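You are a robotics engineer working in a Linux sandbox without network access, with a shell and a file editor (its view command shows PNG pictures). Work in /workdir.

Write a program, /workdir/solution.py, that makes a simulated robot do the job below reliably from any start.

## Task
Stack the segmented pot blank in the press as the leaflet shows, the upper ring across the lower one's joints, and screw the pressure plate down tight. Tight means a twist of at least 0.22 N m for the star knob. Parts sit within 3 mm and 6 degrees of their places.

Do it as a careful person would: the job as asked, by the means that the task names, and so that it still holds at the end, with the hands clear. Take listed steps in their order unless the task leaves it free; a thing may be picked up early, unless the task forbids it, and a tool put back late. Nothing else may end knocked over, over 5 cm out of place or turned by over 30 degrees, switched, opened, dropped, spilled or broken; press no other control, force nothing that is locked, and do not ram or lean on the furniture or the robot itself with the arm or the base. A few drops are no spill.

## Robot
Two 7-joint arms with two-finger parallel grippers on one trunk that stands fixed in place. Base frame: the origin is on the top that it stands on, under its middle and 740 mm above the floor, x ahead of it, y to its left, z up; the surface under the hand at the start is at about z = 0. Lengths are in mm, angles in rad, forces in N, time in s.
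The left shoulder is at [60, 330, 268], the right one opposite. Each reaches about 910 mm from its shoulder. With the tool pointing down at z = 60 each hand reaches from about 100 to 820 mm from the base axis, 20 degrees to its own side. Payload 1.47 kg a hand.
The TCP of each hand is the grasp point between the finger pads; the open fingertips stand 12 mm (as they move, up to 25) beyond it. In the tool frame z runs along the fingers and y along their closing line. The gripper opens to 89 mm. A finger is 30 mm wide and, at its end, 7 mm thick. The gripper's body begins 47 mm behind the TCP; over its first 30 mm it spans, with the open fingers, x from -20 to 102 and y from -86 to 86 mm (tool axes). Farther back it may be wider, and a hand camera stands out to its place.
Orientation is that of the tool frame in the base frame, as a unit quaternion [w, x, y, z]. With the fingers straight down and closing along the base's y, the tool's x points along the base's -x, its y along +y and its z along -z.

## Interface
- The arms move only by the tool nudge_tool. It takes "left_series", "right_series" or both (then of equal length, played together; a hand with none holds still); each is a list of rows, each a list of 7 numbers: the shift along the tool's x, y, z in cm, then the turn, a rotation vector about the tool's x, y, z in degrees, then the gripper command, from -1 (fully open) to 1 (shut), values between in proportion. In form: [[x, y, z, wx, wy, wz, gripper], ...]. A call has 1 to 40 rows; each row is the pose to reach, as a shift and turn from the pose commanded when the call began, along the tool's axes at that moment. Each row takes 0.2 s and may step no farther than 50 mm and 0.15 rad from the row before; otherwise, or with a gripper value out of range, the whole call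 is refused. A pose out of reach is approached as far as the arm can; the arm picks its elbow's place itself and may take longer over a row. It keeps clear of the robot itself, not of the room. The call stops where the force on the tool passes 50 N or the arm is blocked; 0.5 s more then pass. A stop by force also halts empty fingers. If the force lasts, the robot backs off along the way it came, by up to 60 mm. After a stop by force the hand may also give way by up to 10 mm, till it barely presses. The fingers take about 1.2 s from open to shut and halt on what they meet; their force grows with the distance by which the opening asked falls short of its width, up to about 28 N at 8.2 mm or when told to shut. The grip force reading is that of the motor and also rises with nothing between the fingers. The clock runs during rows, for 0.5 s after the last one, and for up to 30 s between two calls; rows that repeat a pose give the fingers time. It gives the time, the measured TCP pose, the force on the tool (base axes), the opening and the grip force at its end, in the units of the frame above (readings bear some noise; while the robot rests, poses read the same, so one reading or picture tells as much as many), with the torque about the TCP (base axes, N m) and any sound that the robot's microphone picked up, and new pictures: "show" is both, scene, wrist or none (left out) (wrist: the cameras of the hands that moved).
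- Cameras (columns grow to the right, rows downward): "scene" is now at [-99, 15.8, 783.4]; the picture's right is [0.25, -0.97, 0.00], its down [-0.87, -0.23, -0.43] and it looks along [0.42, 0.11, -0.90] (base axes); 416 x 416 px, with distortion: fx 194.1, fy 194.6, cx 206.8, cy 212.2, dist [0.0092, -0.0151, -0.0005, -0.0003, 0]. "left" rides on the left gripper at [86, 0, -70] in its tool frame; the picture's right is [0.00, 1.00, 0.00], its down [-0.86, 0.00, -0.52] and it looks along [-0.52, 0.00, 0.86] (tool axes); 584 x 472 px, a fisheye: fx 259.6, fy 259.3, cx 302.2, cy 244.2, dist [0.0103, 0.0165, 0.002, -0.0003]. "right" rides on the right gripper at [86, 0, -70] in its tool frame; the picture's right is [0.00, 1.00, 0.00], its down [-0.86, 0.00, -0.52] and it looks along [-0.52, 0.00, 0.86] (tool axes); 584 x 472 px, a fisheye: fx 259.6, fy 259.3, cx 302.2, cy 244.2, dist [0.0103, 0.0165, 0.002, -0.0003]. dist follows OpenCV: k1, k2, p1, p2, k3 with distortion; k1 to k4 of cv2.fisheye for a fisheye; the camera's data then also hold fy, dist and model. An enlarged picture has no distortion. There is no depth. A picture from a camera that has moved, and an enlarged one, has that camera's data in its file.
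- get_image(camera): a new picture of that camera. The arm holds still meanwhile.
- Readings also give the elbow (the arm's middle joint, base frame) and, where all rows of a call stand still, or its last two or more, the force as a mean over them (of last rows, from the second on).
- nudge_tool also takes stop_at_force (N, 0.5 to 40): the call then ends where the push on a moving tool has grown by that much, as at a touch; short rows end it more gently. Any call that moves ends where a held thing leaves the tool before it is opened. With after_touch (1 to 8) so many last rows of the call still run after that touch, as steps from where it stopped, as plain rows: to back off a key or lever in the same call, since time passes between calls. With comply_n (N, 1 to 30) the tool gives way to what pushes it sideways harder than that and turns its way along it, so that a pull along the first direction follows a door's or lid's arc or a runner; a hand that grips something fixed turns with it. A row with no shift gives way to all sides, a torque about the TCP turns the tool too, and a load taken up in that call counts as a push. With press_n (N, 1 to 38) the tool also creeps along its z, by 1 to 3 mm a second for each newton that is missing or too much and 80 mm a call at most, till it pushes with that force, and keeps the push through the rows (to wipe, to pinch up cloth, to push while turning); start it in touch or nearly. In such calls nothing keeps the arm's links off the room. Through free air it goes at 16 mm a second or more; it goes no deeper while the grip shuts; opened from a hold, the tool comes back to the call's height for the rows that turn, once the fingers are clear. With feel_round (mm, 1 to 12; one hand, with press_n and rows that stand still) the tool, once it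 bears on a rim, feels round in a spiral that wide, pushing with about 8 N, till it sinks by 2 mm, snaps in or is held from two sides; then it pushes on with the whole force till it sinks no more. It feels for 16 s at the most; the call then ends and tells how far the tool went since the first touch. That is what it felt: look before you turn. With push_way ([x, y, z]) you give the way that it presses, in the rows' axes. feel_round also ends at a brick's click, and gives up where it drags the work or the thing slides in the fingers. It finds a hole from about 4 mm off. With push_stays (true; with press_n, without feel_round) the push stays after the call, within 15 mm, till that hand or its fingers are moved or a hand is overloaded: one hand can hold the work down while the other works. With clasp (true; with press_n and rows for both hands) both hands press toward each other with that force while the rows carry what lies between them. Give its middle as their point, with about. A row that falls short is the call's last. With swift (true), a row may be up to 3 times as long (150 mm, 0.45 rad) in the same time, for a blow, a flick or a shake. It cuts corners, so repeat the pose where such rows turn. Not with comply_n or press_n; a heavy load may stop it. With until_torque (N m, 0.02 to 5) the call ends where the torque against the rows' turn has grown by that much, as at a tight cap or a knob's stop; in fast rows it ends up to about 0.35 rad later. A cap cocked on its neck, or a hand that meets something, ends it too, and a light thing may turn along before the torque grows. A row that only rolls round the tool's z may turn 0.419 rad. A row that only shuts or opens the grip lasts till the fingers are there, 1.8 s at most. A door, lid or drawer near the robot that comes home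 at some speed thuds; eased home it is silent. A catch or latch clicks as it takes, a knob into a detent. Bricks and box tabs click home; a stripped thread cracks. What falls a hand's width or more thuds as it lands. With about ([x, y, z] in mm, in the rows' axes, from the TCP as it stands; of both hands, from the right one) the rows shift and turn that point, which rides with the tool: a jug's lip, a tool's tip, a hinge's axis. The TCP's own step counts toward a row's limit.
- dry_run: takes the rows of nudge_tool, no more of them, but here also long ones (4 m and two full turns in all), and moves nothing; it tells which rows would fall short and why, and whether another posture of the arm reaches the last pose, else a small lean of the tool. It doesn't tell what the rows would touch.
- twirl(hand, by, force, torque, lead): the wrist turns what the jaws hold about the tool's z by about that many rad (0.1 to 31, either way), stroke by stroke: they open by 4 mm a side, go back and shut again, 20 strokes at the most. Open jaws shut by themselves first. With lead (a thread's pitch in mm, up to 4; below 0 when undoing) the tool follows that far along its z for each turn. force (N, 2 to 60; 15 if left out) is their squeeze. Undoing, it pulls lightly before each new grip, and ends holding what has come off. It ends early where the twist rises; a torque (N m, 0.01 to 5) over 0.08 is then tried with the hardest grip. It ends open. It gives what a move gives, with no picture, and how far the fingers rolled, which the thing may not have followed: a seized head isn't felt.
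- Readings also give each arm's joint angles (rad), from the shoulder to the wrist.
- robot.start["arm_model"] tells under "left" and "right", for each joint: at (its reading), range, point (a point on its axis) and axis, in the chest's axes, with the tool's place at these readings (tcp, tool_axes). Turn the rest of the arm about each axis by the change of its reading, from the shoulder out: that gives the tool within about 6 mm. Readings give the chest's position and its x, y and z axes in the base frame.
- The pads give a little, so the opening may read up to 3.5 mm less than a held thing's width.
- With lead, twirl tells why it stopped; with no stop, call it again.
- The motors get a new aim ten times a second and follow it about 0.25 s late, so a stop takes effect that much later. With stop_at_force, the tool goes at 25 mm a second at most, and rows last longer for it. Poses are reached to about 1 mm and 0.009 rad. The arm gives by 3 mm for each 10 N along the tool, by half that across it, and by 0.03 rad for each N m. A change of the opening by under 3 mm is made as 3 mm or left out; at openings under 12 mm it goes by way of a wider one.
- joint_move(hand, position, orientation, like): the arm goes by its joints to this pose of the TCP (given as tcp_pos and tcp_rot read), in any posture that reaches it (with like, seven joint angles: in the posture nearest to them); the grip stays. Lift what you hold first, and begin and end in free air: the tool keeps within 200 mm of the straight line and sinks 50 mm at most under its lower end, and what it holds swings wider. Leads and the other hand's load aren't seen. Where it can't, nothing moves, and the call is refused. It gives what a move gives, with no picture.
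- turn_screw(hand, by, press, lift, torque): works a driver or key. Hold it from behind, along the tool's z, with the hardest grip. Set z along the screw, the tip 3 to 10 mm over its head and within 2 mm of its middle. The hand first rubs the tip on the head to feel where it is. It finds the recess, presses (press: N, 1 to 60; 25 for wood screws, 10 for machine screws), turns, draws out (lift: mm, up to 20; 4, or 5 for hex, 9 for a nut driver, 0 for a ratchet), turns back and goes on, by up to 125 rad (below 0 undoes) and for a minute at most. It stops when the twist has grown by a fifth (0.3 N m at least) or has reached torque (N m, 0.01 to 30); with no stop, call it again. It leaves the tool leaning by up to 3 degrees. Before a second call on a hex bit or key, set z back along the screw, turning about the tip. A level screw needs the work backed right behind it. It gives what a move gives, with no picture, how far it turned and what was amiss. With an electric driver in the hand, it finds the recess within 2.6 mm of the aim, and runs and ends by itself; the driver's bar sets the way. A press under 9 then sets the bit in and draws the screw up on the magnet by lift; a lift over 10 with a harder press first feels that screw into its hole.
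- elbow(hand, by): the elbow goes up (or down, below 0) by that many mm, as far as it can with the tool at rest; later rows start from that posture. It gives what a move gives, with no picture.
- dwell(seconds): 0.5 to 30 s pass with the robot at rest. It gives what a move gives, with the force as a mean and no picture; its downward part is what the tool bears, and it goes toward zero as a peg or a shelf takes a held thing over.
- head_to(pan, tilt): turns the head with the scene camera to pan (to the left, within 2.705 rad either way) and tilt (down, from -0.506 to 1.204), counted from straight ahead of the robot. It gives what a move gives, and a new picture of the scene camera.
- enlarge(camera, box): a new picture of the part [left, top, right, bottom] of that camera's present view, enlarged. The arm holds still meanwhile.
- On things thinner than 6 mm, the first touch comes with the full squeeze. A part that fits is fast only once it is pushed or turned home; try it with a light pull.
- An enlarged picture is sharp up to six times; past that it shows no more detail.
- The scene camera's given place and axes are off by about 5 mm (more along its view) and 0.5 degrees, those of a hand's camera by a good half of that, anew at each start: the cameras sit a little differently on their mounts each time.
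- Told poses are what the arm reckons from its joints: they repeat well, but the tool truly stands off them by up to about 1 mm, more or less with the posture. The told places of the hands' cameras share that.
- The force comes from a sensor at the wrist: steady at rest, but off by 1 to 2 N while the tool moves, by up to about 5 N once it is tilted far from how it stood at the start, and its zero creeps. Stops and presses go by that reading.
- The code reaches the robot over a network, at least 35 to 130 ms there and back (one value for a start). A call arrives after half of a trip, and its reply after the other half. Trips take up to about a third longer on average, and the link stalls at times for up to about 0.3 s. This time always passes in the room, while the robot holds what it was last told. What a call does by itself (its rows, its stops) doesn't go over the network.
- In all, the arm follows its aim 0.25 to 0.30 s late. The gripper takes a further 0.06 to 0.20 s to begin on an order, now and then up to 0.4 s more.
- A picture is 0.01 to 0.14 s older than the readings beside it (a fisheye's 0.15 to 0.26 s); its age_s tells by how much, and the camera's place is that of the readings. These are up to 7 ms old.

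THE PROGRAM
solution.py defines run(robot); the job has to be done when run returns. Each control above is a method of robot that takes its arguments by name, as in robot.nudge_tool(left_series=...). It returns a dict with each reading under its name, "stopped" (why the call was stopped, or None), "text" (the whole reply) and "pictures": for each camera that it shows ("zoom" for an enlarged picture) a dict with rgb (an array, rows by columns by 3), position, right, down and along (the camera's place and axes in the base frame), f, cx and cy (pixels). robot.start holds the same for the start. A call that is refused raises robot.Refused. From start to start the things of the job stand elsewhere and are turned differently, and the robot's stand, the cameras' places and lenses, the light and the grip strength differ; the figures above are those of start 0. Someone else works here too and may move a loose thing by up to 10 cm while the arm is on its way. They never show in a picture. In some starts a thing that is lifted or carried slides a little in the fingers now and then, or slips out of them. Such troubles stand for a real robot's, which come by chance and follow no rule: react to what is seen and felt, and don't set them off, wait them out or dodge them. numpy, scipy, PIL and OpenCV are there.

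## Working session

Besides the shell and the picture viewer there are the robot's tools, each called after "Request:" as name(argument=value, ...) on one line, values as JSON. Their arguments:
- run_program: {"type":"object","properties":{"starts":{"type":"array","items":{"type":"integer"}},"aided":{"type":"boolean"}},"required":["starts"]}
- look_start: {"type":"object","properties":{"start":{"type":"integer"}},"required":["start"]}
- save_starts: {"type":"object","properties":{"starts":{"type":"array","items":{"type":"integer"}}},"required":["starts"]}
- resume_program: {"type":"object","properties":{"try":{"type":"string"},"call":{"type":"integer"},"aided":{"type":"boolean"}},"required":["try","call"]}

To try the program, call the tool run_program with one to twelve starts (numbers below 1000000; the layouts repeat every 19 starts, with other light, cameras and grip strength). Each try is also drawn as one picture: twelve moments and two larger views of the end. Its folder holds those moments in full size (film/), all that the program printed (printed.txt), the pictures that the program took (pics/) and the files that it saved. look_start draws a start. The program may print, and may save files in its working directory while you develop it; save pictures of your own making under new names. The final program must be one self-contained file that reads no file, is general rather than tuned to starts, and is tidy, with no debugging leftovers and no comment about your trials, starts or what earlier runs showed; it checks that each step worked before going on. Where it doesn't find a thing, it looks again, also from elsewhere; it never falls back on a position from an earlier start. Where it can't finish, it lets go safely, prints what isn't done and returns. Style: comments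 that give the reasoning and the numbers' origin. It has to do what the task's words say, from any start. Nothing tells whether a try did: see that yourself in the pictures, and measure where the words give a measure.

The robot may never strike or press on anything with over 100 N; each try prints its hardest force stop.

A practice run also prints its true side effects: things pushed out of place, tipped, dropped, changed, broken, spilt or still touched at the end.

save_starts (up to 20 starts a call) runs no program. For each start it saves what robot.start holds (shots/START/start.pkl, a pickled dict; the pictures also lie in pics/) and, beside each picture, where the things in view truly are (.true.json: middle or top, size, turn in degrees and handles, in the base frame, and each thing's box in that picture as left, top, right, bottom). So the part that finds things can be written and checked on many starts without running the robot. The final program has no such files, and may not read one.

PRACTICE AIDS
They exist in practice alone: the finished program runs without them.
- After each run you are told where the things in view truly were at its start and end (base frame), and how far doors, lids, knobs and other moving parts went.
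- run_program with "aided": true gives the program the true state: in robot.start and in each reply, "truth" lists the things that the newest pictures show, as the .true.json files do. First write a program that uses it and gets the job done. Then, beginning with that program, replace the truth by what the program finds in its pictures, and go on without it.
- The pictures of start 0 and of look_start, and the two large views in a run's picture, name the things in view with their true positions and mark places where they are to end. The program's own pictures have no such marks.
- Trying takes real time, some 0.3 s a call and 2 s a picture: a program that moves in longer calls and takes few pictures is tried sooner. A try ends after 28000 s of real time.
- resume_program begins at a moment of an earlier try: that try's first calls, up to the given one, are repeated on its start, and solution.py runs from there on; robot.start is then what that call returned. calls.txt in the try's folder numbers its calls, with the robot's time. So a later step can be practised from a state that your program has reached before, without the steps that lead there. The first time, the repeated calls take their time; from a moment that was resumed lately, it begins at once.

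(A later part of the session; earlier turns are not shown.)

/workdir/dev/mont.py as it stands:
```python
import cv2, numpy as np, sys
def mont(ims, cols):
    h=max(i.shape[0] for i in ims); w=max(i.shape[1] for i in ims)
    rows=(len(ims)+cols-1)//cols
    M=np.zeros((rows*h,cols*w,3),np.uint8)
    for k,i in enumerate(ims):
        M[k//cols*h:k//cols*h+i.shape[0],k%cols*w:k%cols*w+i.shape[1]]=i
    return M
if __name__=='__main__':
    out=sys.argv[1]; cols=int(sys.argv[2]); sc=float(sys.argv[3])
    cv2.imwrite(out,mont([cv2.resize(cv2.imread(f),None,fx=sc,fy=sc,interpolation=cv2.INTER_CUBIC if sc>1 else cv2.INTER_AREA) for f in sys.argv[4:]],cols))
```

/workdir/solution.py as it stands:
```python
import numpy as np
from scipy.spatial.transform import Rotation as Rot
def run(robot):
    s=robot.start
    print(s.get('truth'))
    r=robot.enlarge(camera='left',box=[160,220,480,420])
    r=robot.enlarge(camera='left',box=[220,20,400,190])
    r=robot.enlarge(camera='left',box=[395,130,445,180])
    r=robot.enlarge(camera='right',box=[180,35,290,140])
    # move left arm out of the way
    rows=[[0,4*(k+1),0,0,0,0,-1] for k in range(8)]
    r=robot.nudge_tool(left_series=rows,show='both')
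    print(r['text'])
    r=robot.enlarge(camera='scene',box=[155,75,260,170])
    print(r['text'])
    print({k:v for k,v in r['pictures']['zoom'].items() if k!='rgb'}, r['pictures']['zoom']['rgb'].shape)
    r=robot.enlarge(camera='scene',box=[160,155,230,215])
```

View /workdir/dev/m.png

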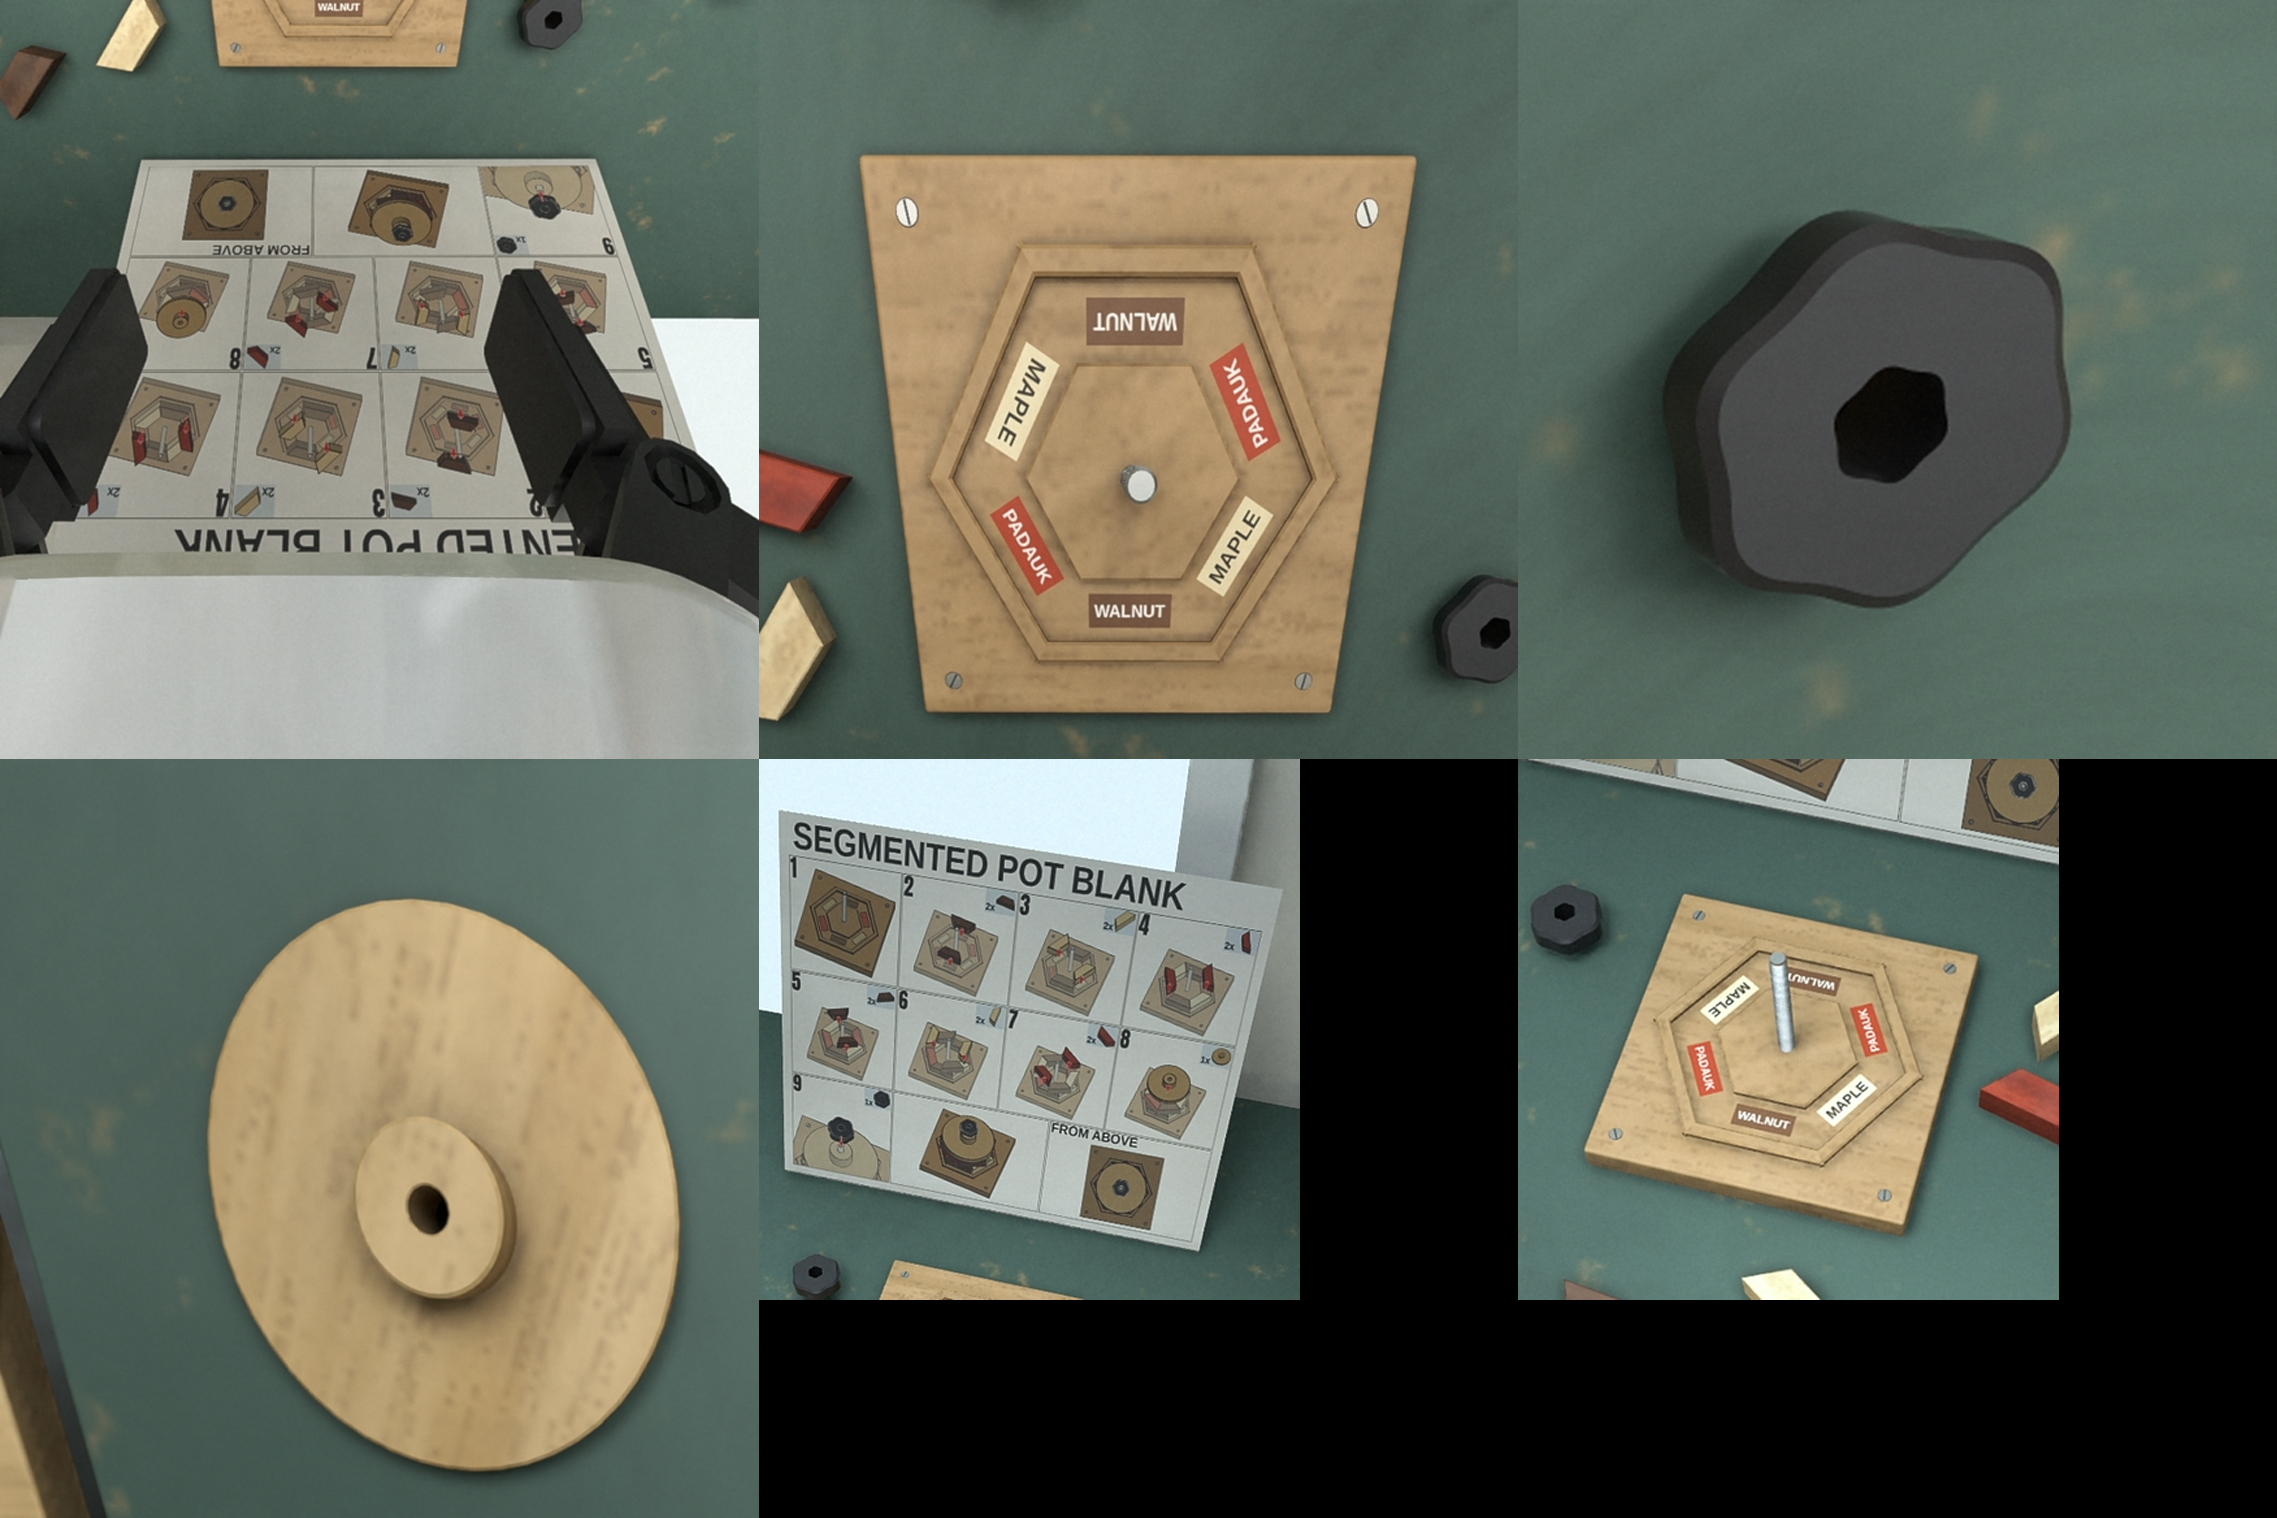

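```bash
cd /workdir; cat > dev/base.py <<'E'
import numpy as np, cv2, pickle
from scipy.spatial.transform import Rotation as Rot
def qmat(q): return Rot.from_quat([q[1],q[2],q[3],q[0]]).as_matrix()
def rz(a): return Rot.from_rotvec([0,0,a]).as_matrix()
def ry(a): return Rot.from_rotvec([0,a,0]).as_matrix()
def rx(a): return Rot.from_rotvec([a,0,0]).as_matrix()
DOWN=np.diag([-1.,1,-1])
def project(pic,P):
    P=np.atleast_2d(np.asarray(P,float))-pic['position']
    x,y,z=P@pic['right'],P@pic['down'],P@pic['along']
    fy=pic.get('fy',pic['f'])
    if pic.get('model')=='fisheye':
        r=np.hypot(x,y)+1e-9; t=np.arctan2(r,z); k=pic['dist']
        s=t*(1+k[0]*t**2+k[1]*t**4+k[2]*t**6+k[3]*t**8)/r
        u,v=x*s,y*s
    else:
        u,v=x/z,y/z
        if pic.get('model')=='radial':
            k=pic['dist']; r2=u*u+v*v; s=1+k[0]*r2+k[1]*r2*r2+k[4]*r2**3
            u,v=u*s+2*k[2]*u*v+k[3]*(r2+2*u*u), v*s+k[2]*(r2+2*v*v)+2*k[3]*u*v
    return np.c_[pic['f']*u+pic['cx'],fy*v+pic['cy']]
class Bot:
    def __init__(s,robot):
        s.r=robot; s.last=robot.start; s.g={'left':-1,'right':-1}; s.log=[]
    def pose(s,h): return np.array(s.last[h+'_tcp_pos']),qmat(s.last[h+'_tcp_rot'])
    def go(s,h,p,R,step=40,show='none',g=None,astep=0.14,**kw):
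        if g is not None: s.g[h]=g
        p0,R0=s.pose(h); d=R0.T@(np.array(p,float)-p0); w=Rot.from_matrix(R0.T@R).as_rotvec()
        n=int(max(1,np.ceil(np.linalg.norm(d)/step),np.ceil(np.linalg.norm(w)/astep)))
        rows=[list(d*k/n/10)+list(np.degrees(w)*k/n)+[s.g[h]] for k in list(range(1,n+1))+[n]]
        s.last=s.r.nudge_tool(**{h+'_series':[[float(v) for v in r] for r in rows]},show=show,**kw)
        p1,R1=s.pose(h)
        print('go',h,np.round(p,1),'err',np.round(p1-p,1),np.round(Rot.from_matrix(R1@R.T).as_rotvec(),3),s.last['stopped'],s.last[h+'_joint angles'])
        return s.last
    def keep(s,r,tag):
        s.log.append((tag,r)); pickle.dump(s.log,open('log.pkl','wb'))
    def zoom(s,h,pic,P,tag=''):
        uv=project(pic,P); lo,hi=uv.min(0),uv.max(0)
        H,W=pic['rgb'].shape[:2]
        box=[int(max(0,lo[0])),int(max(0,lo[1])),int(min(W,hi[0]+1)),int(min(H,hi[1]+1))]
        r=s.r.enlarge(camera=h,box=box); s.keep(r,tag); return r['pictures']['zoom']
E
cat dev/base.py > solution.py; cat >> solution.py <<'E'
def run(robot):
    b=Bot(robot)
    L=[t for t in robot.start['truth'] if t['name']=='leaflet'][0]
    c=np.array(L['centre']); a=np.radians(L['yaw']+90)
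    h='left' if c[1]>-100 else 'right'
    o='right' if h=='left' else 'left'
    p,R=b.pose(o); b.go(o,[330,-450 if o=='right' else 450,380],DOWN)
    r=b.go(h,[c[0]-240,c[1],330],ry(-0.2)@DOWN,show='wrist')
    pic=r['pictures'][h]; b.keep(r,'full')
    up=rz(a)@np.array([np.sin(0.47),0,np.cos(0.47)]); right=rz(a)@np.array([0,-1,0]); foot=np.array([c[0],c[1],0])+rz(a)@np.array([-96,0,0])
    for u0,u1,v0,v1 in [(-215,215,0,300),(-210,0,90,270),(0,210,90,270),(-210,-100,90,185),(-105,5,90,185),(-5,105,90,185),(-210,0,0,95),(-70,210,0,95)]:
        b.zoom(h,pic,[foot+right*u+up*v for u in (u0,u1) for v in (v0,v1)],'leaf')
E
```

```text
(no output)
```

Request:
run_program(starts=[0,1], aided=true)

```text
start 0: the program ran to its end; ended at 4 s after 10 calls; force stops 0; side effects: none; picture: runs/003_start0/film.png
truly, at the start (base frame, mm): walnut segment middle [159.0, 233.0, 11.0], turned 84.0 degrees; walnut segment middle [456.0, -66.0, 11.0], turned 136.0 degrees; maple segment middle [190.0, 137.0, 11.0], turned -125.0 degrees; maple segment middle [236.0, -57.0, 11.0], turned -82.0 degrees; padauk segment middle [352.0, 35.0, 11.0], turned -105.0 degrees; padauk segment middle [115.0, 431.0, 11.0], turned 113.0 degrees; walnut segment middle [222.0, -144.0, 11.0], turned 136.0 degrees; walnut segment middle [104.0, 146.0, 11.0], turned 39.0 degrees; maple segment middle [217.0, 633.0, 11.0], turned -6.0 degrees; maple segment middle [423.0, 31.0, 11.0], turned -40.0 degrees; padauk segment middle [321.0, 406.0, 11.0], turned -30.0 degrees; padauk segment middle [368.0, 481.0, 11.0], turned -141.0 degrees; pressure plate middle [311.0, -281.0, 16.0], turned -23.0 degrees; star knob middle [408.0, 349.0, 12.0], turned 141.0 degrees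; leaflet middle [631.0, 221.0, 133.0], turned -90.0 degrees
truly, at the end (base frame, mm): walnut segment middle [159.0, 233.0, 11.0], turned 84.0 degrees; walnut segment middle [456.0, -66.0, 11.0], turned 136.0 degrees; maple segment middle [190.0, 137.0, 11.0], turned -125.0 degrees; maple segment middle [236.0, -57.0, 11.0], turned -82.0 degrees; padauk segment middle [352.0, 35.0, 11.0], turned -105.0 degrees; walnut segment middle [222.0, -144.0, 11.0], turned 136.0 degrees; walnut segment middle [104.0, 146.0, 11.0], turned 39.0 degrees; maple segment middle [217.0, 633.0, 11.0], turned -6.0 degrees; maple segment middle [423.0, 31.0, 11.0], turned -40.0 degrees; padauk segment middle [321.0, 406.0, 11.0], turned -30.0 degrees; padauk segment middle [368.0, 481.0, 11.0], turned -141.0 degrees; pressure plate middle [311.0, -281.0, 16.0], turned -23.0 degrees; star knob middle [408.0, 349.0, 12.0], turned 141.0 degrees; leaflet middle [631.0, 221.0, 133.0], turned -90.0 degrees
go right [ 330 -450  380] err [-0.8 -0.1  0.7] [ 0.    -0.002  0.002] None [1.014, -1.056, -0.684, 2.073, -0.63, 1.929, -2.763]
go left [391. 221. 330.] err [-0.1  0.2 -0.5] [-0.     0.002  0.004] None [0.635, -0.618, -0.202, 2.339, -0.216, 1.237, -2.627]

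start 1: the program ran to its end; ended at 4 s after 10 calls; force stops 0; side effects: none; picture: runs/003_start1/film.png
truly, at the start (base frame, mm): walnut segment middle [467.0, 184.0, 11.0], turned 23.0 degrees; walnut segment middle [364.0, -112.0, 11.0], turned 70.0 degrees; maple segment middle [386.0, 495.0, 11.0], turned 80.0 degrees; maple segment middle [103.0, -137.0, 11.0], turned 112.0 degrees; padauk segment middle [442.0, -202.0, 11.0], turned 48.0 degrees; padauk segment middle [349.0, 382.0, 11.0], turned 55.0 degrees; walnut segment middle [291.0, -137.0, 11.0], turned -106.0 degrees; walnut segment middle [208.0, -90.0, 11.0], turned 37.0 degrees; maple segment middle [197.0, 251.0, 11.0], turned -16.0 degrees; maple segment middle [285.0, -249.0, 11.0], turned 141.0 degrees; padauk segment middle [350.0, 189.0, 11.0], turned -86.0 degrees; padauk segment middle [196.0, 26.0, 11.0], turned -147.0 degrees; pressure plate middle [410.0, -415.0, 16.0], turned 76.0 degrees; star knob middle [183.0, 350.0, 12.0], turned -66.0 degrees; leaflet middle [620.0, 52.0, 133.0], turned -90.0 degrees
truly, at the end (base frame, mm): walnut segment middle [467.0, 184.0, 11.0], turned 23.0 degrees; walnut segment middle [364.0, -112.0, 11.0], turned 70.0 degrees; maple segment middle [386.0, 495.0, 11.0], turned 80.0 degrees; maple segment middle [103.0, -137.0, 11.0], turned 112.0 degrees; padauk segment middle [442.0, -202.0, 11.0], turned 48.0 degrees; padauk segment middle [349.0, 382.0, 11.0], turned 55.0 degrees; walnut segment middle [291.0, -137.0, 11.0], turned -106.0 degrees; walnut segment middle [208.0, -90.0, 11.0], turned 37.0 degrees; maple segment middle [197.0, 251.0, 11.0], turned -16.0 degrees; maple segment middle [285.0,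 -249.0, 11.0], turned 141.0 degrees; padauk segment middle [350.0, 189.0, 11.0], turned -86.0 degrees; padauk segment middle [196.0, 26.0, 11.0], turned -147.0 degrees; pressure plate middle [410.0, -415.0, 16.0], turned 76.0 degrees; star knob middle [183.0, 350.0, 12.0], turned -66.0 degrees; leaflet middle [620.0, 52.0, 133.0], turned -90.0 degrees
go right [ 330 -450  380] err [-0.3  0.1 -0.1] [0.    0.    0.002] None [-1.028, -0.668, 0.387, 2.131, 0.237, 1.639, 2.436]
go left [380.  52. 330.] err [-0.3  0.3 -0.3] [ 0.004  0.002 -0.002] None [0.702, -0.307, 0.075, 2.103, -0.127, 1.204, -2.33]
```

```bash
cd /workdir; ls runs/003_start0 runs/003_start0/pics; python3 - <<'E'
import cv2,glob,sys
sys.path.insert(0,'dev')
from mont import mont
ims=[]
for s in (0,1):
    f=sorted(glob.glob(f'runs/003_start{s}/pics/*zoom.png'))
    ims+=[cv2.rotate(cv2.imread(f[k]),cv2.ROTATE_180) for k in (0,1,2)]
cv2.imwrite('dev/m.png',mont(ims,3))
E
```

```text
runs/003_start0:
calls.txt
film
film.png
log.pkl
pics
printed.txt
solution.py

runs/003_start0/pics:
000_left.json
000_left.png
000_right.json
000_right.png
000_scene.json
000_scene.png
002_left.json
002_left.png
003_zoom.json
003_zoom.png
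004_zoom.json
004_zoom.png
005_zoom.json
005_zoom.png
006_zoom.json
006_zoom.png
007_zoom.json
007_zoom.png
008_zoom.json
008_zoom.png
009_zoom.json
009_zoom.png
010_zoom.json
010_zoom.png
```

View /workdir/dev/m.png

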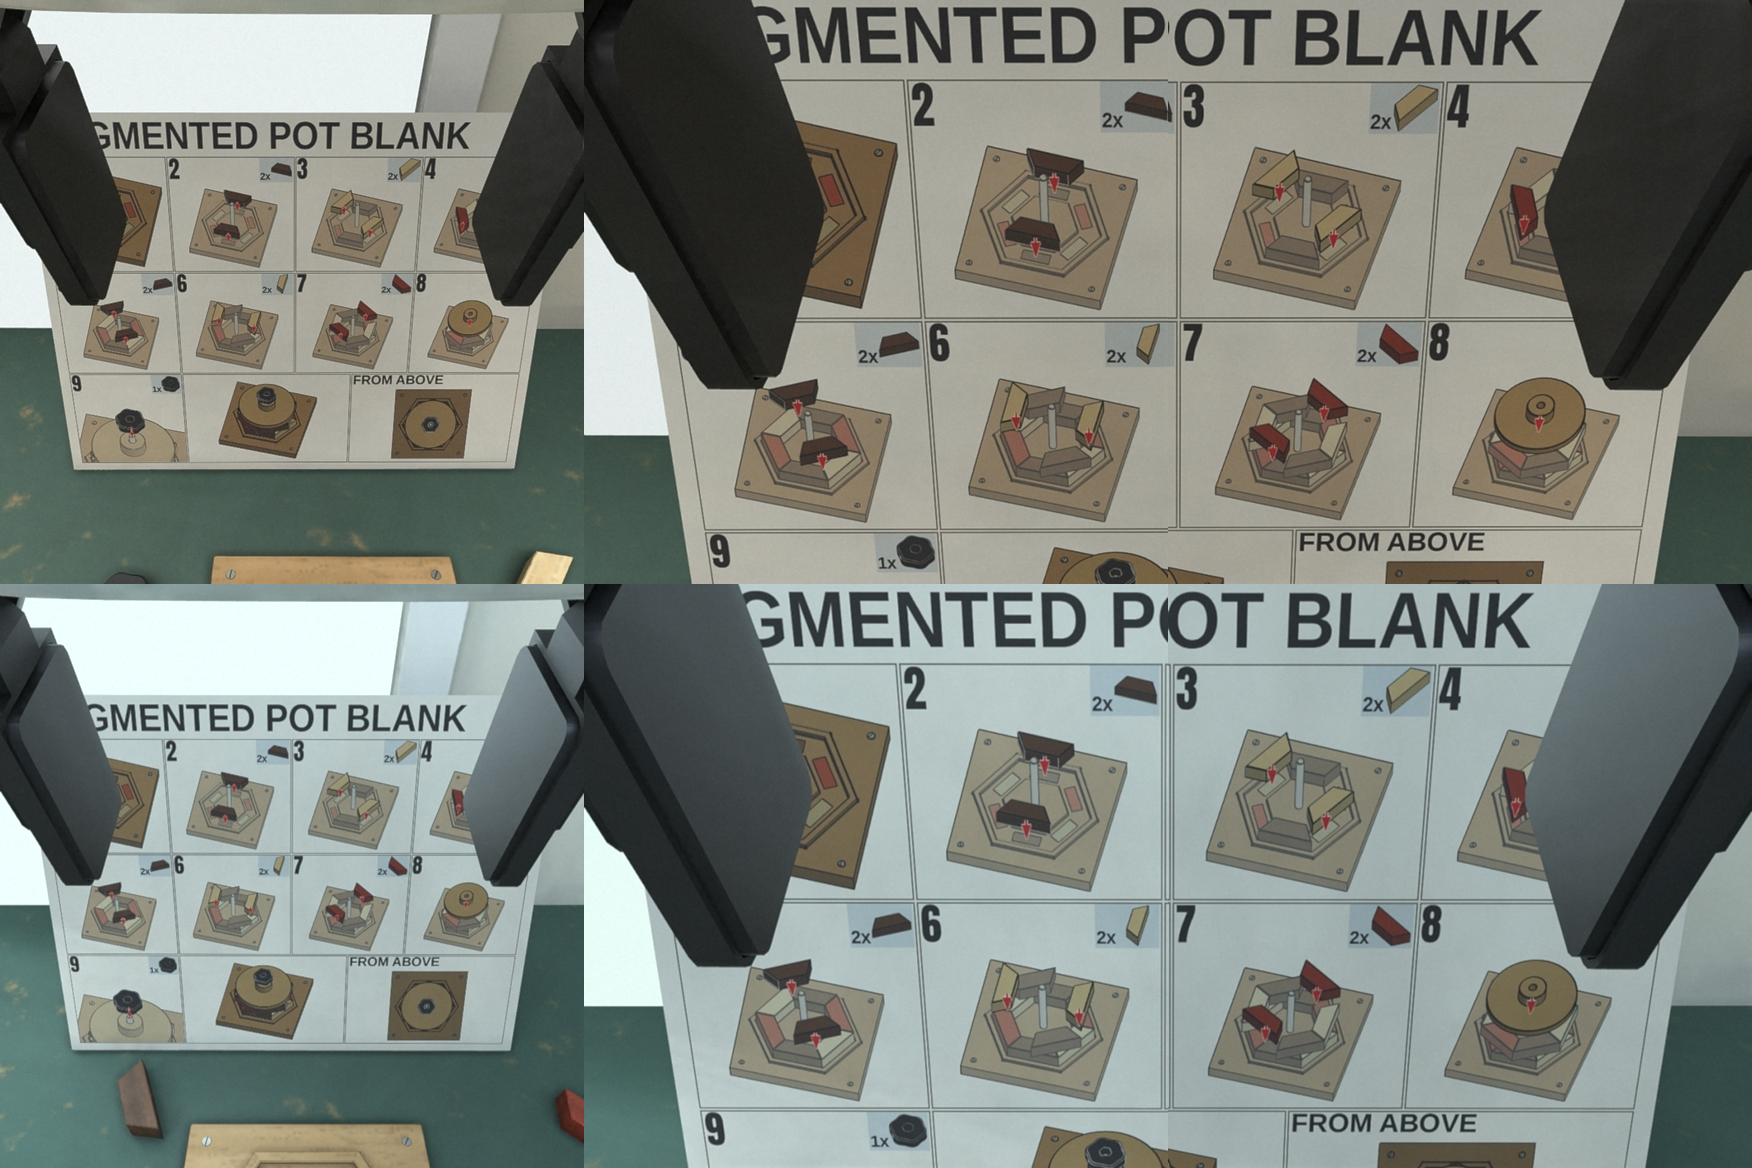

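```bash
cd /workdir; python3 - <<'E'
import cv2,glob,sys
sys.path.insert(0,'dev')
from mont import mont
ims=[]
f=sorted(glob.glob(f'runs/003_start0/pics/*zoom.png'))
ims+=[cv2.rotate(cv2.imread(f[k]),cv2.ROTATE_180) for k in (3,4,5,6,7)]
cv2.imwrite('dev/m.png',mont(ims,3))
E
```

```text
(no output)
```

View /workdir/dev/m.png

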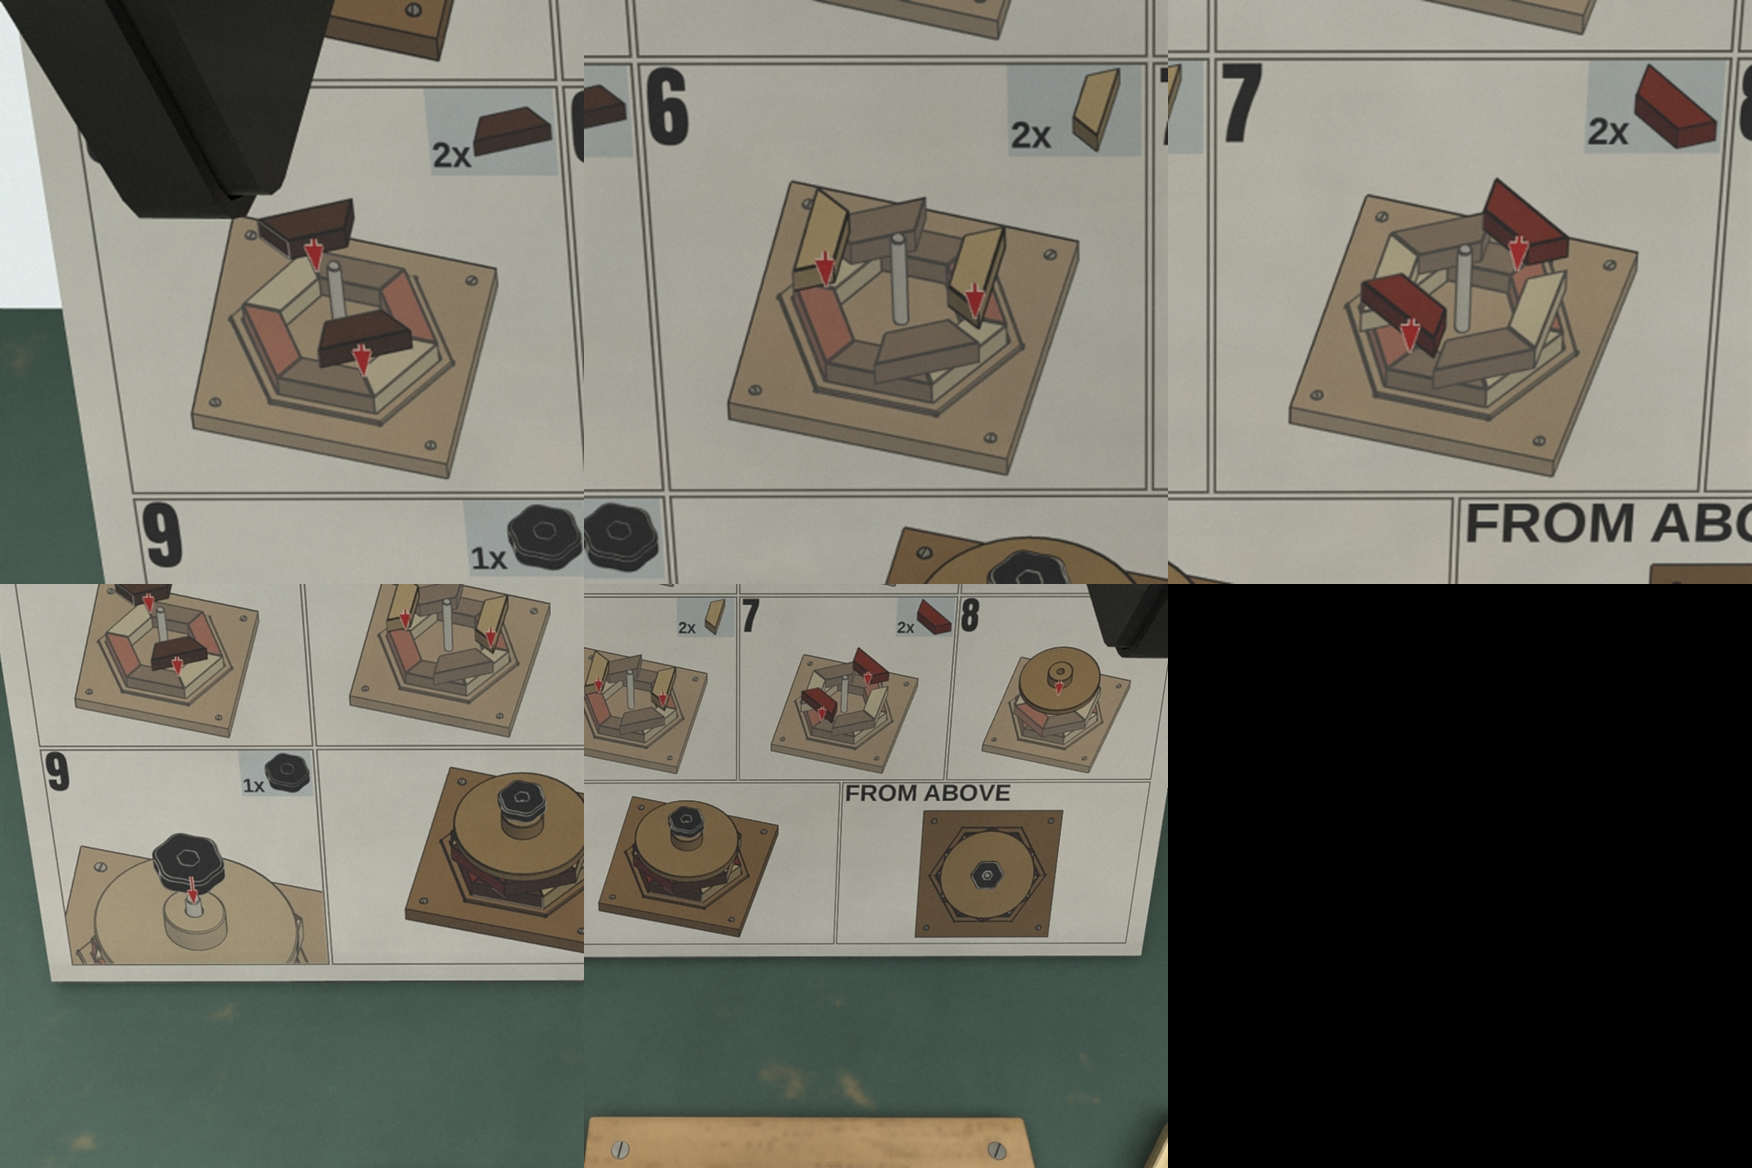

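```bash
cd /workdir; cat >> dev/base.py <<'E'
def rodr(w,a):
    K=np.array([[0,-w[2],w[1]],[w[2],0,-w[0]],[-w[1],w[0],0]])
    return np.eye(3)+np.sin(a)*K+(1-np.cos(a))*K@K
class Kin:
    def __init__(s,start,h):
        m=start['arm_model'][h]; C=np.array(start['chest axes']).T; c=np.array(start['chest position'])
        s.at=np.array(m['at']); s.rng=np.array(m['range'])
        s.pt=np.array(m['point'])@C.T+c; s.ax=np.array(m['axis'])@C.T; s.ax/=np.linalg.norm(s.ax,axis=1)[:,None]
        s.tcp=C@np.array(m['tcp'])+c; s.R=C@np.array(m['tool_axes']).T; s.base=s.pt[0]
    def fk(s,q):
        R=np.eye(3); t=np.zeros(3); P=[];A=[]
        for i in range(7):
            P.append(R@s.pt[i]+t); A.append(R@s.ax[i])
            Ri=rodr(s.ax[i],q[i]-s.at[i]); t=t+R@(s.pt[i]-Ri@s.pt[i]); R=R@Ri
        return R@s.tcp+t,R@s.R,np.array(P),np.array(A)
    def ik(s,p,R,q,it=60):
        q=np.array(q,float)
        for _ in range(it):
            p1,R1,P,A=s.fk(q)
            e=np.r_[(p-p1)/300,Rot.from_matrix(R@R1.T).as_rotvec()]
            if np.abs(e).max()<1e-4: return q
            J=np.r_[np.cross(A,p1-P).T/300,A.T]
            d=J.T@np.linalg.solve(J@J.T+1e-4*np.eye(6),e)
            q=q+d*min(1,0.4/np.abs(d).max())
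        return None
    def natural(s,p,R):
        sg=s.ax[0][2]; phi=np.arctan2(p[1]-s.base[1],p[0]-s.base[0]); c=np.arctan2(R[1,0],R[0,0])
        j7=(sg*(phi-c)+np.pi)%(2*np.pi)-np.pi
        return s.ik(np.array(p,float),R,[sg*phi,0,0,1.6,0,1.5,j7])
def jm(b,h,p,R,like=None):
    q=Rot.from_matrix(R).as_quat()
    kw={} if like is None else dict(like=[float(v) for v in like])
    t0=b.last['t']
    try:
        b.last=b.r.joint_move(hand=h,position=[float(v) for v in p],orientation=[float(q[3]),*map(float,q[:3])],**kw)
    except b.r.Refused as e:
        print('refused',np.round(p),e); return False
    p1,R1=b.pose(h)
    print('jm',h,np.round(p,1),'dt',round(b.last['t']-t0,1),'err',np.round(p1-p,1),np.round(Rot.from_matrix(R1@R.T).as_rotvec(),3),b.last['stopped'],b.last[h+'_joint angles'],None if like is None else np.round(like,2))
    return True
E
python3 - <<'E'
import sys,pickle; sys.path.insert(0,'dev')
from base import *
np.set_printoptions(precision=3,suppress=True,linewidth=150)
for s in (0,1,2):
  d=pickle.load(open(f'shots/{s}/start.pkl','rb'))
  for h in ('left','right'):
    k=Kin(d,h); p,R,P,A=k.fk(np.zeros(7))
    if s==0: print(h,p,'\n',R,'\n',P,'\n',A)
    print(k.natural([345,200,150],rz(np.pi)@DOWN), k.natural([345,200,150],rz(1.5)@DOWN))
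E
cat dev/base.py > solution.py; cat >> solution.py <<'E'
def run(robot):
    b=Bot(robot); h='left'; K=Kin(robot.start,h)
    c=np.array([350.,200,15])
    b.go('right',[330,-450,380],DOWN)
    def view(c,cam,dist,half,hz,tag,tilt=0):
        # camera direction cam (rad); optical axis through c
        R=rz(cam-np.pi)@ry(-tilt)@DOWN
        p=c-R@(np.array([86,0,-70])+dist*np.array([-.52,0,.86]))
        if not jm(b,h,p,R,K.natural(p,R)): return
        r=b.go(h,p,R,show='wrist'); b.keep(r,'full'); pic=r['pictures'][h]
        b.zoom(h,pic,[c+[x*half,y*half,z] for x in(-1,1) for y in (-1,1) for z in (0,hz)],tag)
        return pic
    def view2(c,cam,z,off,half,hz,tag):
        R=rz(cam-np.pi)@DOWN
        p=np.r_[c[:2],z]-R@np.array([off,0,0])
        if not jm(b,h,p,R,K.natural(p,R)): return
        r=b.go(h,p,R,show='wrist'); b.keep(r,'full'); pic=r['pictures'][h]
        b.zoom(h,pic,[c+[x*half,y*half,z] for x in(-1,1) for y in (-1,1) for z in (0,hz)],tag)
        return pic
    for cam in (-3.2,-2.2,-1.2,-0.2,0.8,1.8):
        view2(c,cam,190,0,95,0,'press')
    for cam in (1.2,-0.4,-2,-3.3):
        view2(c,cam,135,0,80,0,'press')
    for c,half,tag in (([423,31,11],45,'seg'),([352,35,11],45,'seg'),([408,349,12],30,'knob'),([311,-281,16],75,'plate')):
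        for cam in (-3.2,-2.4,-1.6,-.4,1.):
            view2(np.array(c,float),cam,125,10,half,0,tag)
E
```

```text
left [ -41.179  329.99  1150.057] 
 [[-1.  0. -0.]
 [-0. -1. -0.]
 [-0. -0.  1.]] 
 [[  59.968  329.924  267.8  ]
 [  59.968  329.924  267.8  ]
 [  59.97   329.961  560.79 ]
 [ 112.488  329.903  560.818]
 [  34.988  329.932  903.261]
 [  34.988  329.932  903.261]
 [ -41.096  329.926 1000.257]] 
 [[ 0.  0. -1.]
 [-0.  1.  0.]
 [-0. -0. -1.]
 [-0.  1.  0.]
 [ 0. -0. -1.]
 [-0.  1.  0.]
 [ 0.  0. -1.]]
[ 0.428 -0.435  0.001  2.698  0.     0.879  0.428] [ 0.428 -0.436  0.     2.698  0.     0.879 -1.214]
right [ -40.635 -330.023 1150.116] 
 [[-1.  0.  0.]
 [-0. -1.  0.]
 [ 0.  0.  1.]] 
 [[  60.232 -330.076  267.8  ]
 [  60.232 -330.076  267.8  ]
 [  60.187 -330.044  560.836]
 [ 112.758 -329.991  560.828]
 [  35.305 -330.01   903.317]
 [  35.305 -330.01   903.317]
 [ -40.683 -330.03  1000.316]] 
 [[ 0.  0.  1.]
 [-0.  1.  0.]
 [-0.  0.  1.]
 [-0.  1.  0.]
 [-0.  0.  1.]
 [-0.  1.  0.]
 [ 0.  0.  1.]]
[ 1.077  0.512 -0.     1.572  0.     1.057  1.078] [ 1.077  0.512 -0.     1.572  0.     1.057  2.719]
[ 0.427 -0.435  0.     2.699 -0.     0.878  0.428] [ 0.427 -0.435 -0.     2.699 -0.     0.878 -1.214]
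[1.078 0.512 0.    1.572 0.    1.057 1.078] [1.078 0.513 0.    1.572 0.    1.057 2.719]
[ 0.428 -0.435 -0.     2.698  0.     0.878  0.428] [ 0.428 -0.435 -0.     2.698 -0.     0.878 -1.213]
[1.077 0.512 0.    1.573 0.    1.057 1.077] [ 1.077  0.511 -0.     1.574  0.     1.057  2.719]
```

Request:
run_program(starts=[0])

```text
start 0: the program ran to its end; ended at 106 s after 91 calls; force stops 0; side effects: none; picture: runs/004_start0/film.png
truly, at the start (base frame, mm): walnut segment middle [159.0, 233.0, 11.0], turned 84.0 degrees; walnut segment middle [456.0, -66.0, 11.0], turned 136.0 degrees; maple segment middle [190.0, 137.0, 11.0], turned -125.0 degrees; maple segment middle [236.0, -57.0, 11.0], turned -82.0 degrees; padauk segment middle [352.0, 35.0, 11.0], turned -105.0 degrees; padauk segment middle [115.0, 431.0, 11.0], turned 113.0 degrees; walnut segment middle [222.0, -144.0, 11.0], turned 136.0 degrees; walnut segment middle [104.0, 146.0, 11.0], turned 39.0 degrees; maple segment middle [217.0, 633.0, 11.0], turned -6.0 degrees; maple segment middle [423.0, 31.0, 11.0], turned -40.0 degrees; padauk segment middle [321.0, 406.0, 11.0], turned -30.0 degrees; padauk segment middle [368.0, 481.0, 11.0], turned -141.0 degrees; pressure plate middle [311.0, -281.0, 16.0], turned -23.0 degrees; star knob middle [408.0, 349.0, 12.0], turned 141.0 degrees; leaflet middle [631.0, 221.0, 133.0], turned -90.0 degrees
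truly, at the end (base frame, mm): walnut segment middle [159.0, 233.0, 11.0], turned 84.0 degrees; walnut segment middle [456.0, -66.0, 11.0], turned 136.0 degrees; maple segment middle [190.0, 137.0, 11.0], turned -125.0 degrees; maple segment middle [236.0, -57.0, 11.0], turned -82.0 degrees; padauk segment middle [352.0, 35.0, 11.0], turned -105.0 degrees; walnut segment middle [222.0, -144.0, 11.0], turned 136.0 degrees; walnut segment middle [104.0, 146.0, 11.0], turned 39.0 degrees; maple segment middle [217.0, 633.0, 11.0], turned -6.0 degrees; maple segment middle [423.0, 31.0, 11.0], turned -40.0 degrees; pressure plate middle [311.0, -281.0, 16.0], turned -23.0 degrees
7, 2.601, -0.017, 0.761, -2.457]
jm left [408.3 359.  125. ] dt 1.8 err [ 0.2 -0.1 -0.1] [ 0.001 -0.001  0.004] None [-0.115, -0.244, 0.033, 2.62, 0.009, 0.763, -1.684] [-0.08 -0.24  0.    2.62  0.    0.77 -1.68]
go left [408.3 359.  125. ] err [-0.7 -0.2 -0.2] [ 0.001 -0.001 -0.005] None [-0.113, -0.246, 0.031, 2.623, 0.009, 0.763, -1.695]
jm left [398.8 352.9 125. ] dt 2.3 err [-0.1 -0.1 -0.4] [0.002 0.002 0.001] None [-0.08, -0.278, 0.014, 2.653, 0.002, 0.768, -0.468] [-0.07 -0.28  0.    2.65  0.    0.77 -0.47]
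go left [398.8 352.9 125. ] err [-0.1  0.2  0.8] [ 0.002  0.002 -0.001] None [-0.079, -0.281, 0.012, 2.651, 0.002, 0.771, -0.469]
jm left [402.6 340.6 125. ] dt 2.5 err [-0.1 -0.2  0.1] [-0.002 -0.001  0.001] None [-0.058, -0.269, 0.028, 2.642, 0.012, 0.766, 0.96] [-0.03 -0.27  0.    2.64  0.    0.77  0.97]
go left [402.6 340.6 125. ] err [-0.2 -0.1  0. ] [-0.002 -0.001 -0.001] None [-0.058, -0.269, 0.026, 2.642, 0.012, 0.766, 0.958]
jm left [ 321.  -281.6  125. ] dt 4.3 err [-0.6 -0.7 -0.2] [ 0.004  0.002 -0.004] None [1.171, 0.791, -0.003, 1.189, 0.003, 1.166, -2.037] [ 1.17  0.78  0.    1.2  -0.    1.16 -2.03]
go left [ 321.  -281.6  125. ] err [0.4 0.9 0.5] [-0.004  0.     0.008] None [1.169, 0.777, -0.005, 1.213, 0.007, 1.147, -2.03]
jm left [ 318.4 -274.2  125. ] dt 1.9 err [0.2 0.1 0.1] [-0.002 -0.001  0.004] None [1.176, 0.749, -0.014, 1.262, 0.009, 1.131, -1.236] [ 1.17  0.75  0.    1.26 -0.    1.13 -1.23]
go left [ 318.4 -274.2  125. ] err [0.1 0.  0. ] [-0.002 -0.001  0.001] None [1.176, 0.749, -0.014, 1.26, 0.009, 1.133, -1.237]
jm left [ 311.3 -271.   125. ] dt 1.8 err [-0.4 -0.3  0.2] [0.    0.    0.004] None [1.161, 0.726, 0.021, 1.299, -0.016, 1.119, -0.414] [ 1.18  0.72  0.    1.3  -0.    1.12 -0.43]
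go left [ 311.3 -271.   125. ] err [ 0.4  0.  -0.1] [0.    0.    0.001] None [1.159, 0.728, 0.021, 1.297, -0.016, 1.119, -0.417]
jm left [ 301.8 -277.1  125. ] dt 2.3 err [0.2 0.1 0.2] [-0.002  0.    -0.001] None [1.187, 0.733, 0.005, 1.288, -0.002, 1.121, 0.791] [ 1.19  0.73  0.    1.29 -0.    1.12  0.79]
go left [ 301.8 -277.1  125. ] err [0.2 0.1 0.2] [-0.002  0.    -0.003] None [1.187, 0.733, 0.007, 1.288, -0.002, 1.121, 0.789]
jm left [ 305.6 -289.4  125. ] dt 2.5 err [0.3 0.  0.1] [-0.001  0.002  0.001] None [1.196, 0.791, -0.005, 1.187, 0.007, 1.162, 2.189] [ 1.19  0.79  0.    1.19 -0.    1.16  2.19]
go left [ 305.6 -289.4  125. ] err [0.3 0.1 0. ] [-0.001  0.002 -0.001] None [1.196, 0.791, -0.005, 1.189, 0.007, 1.162, 2.189]
```

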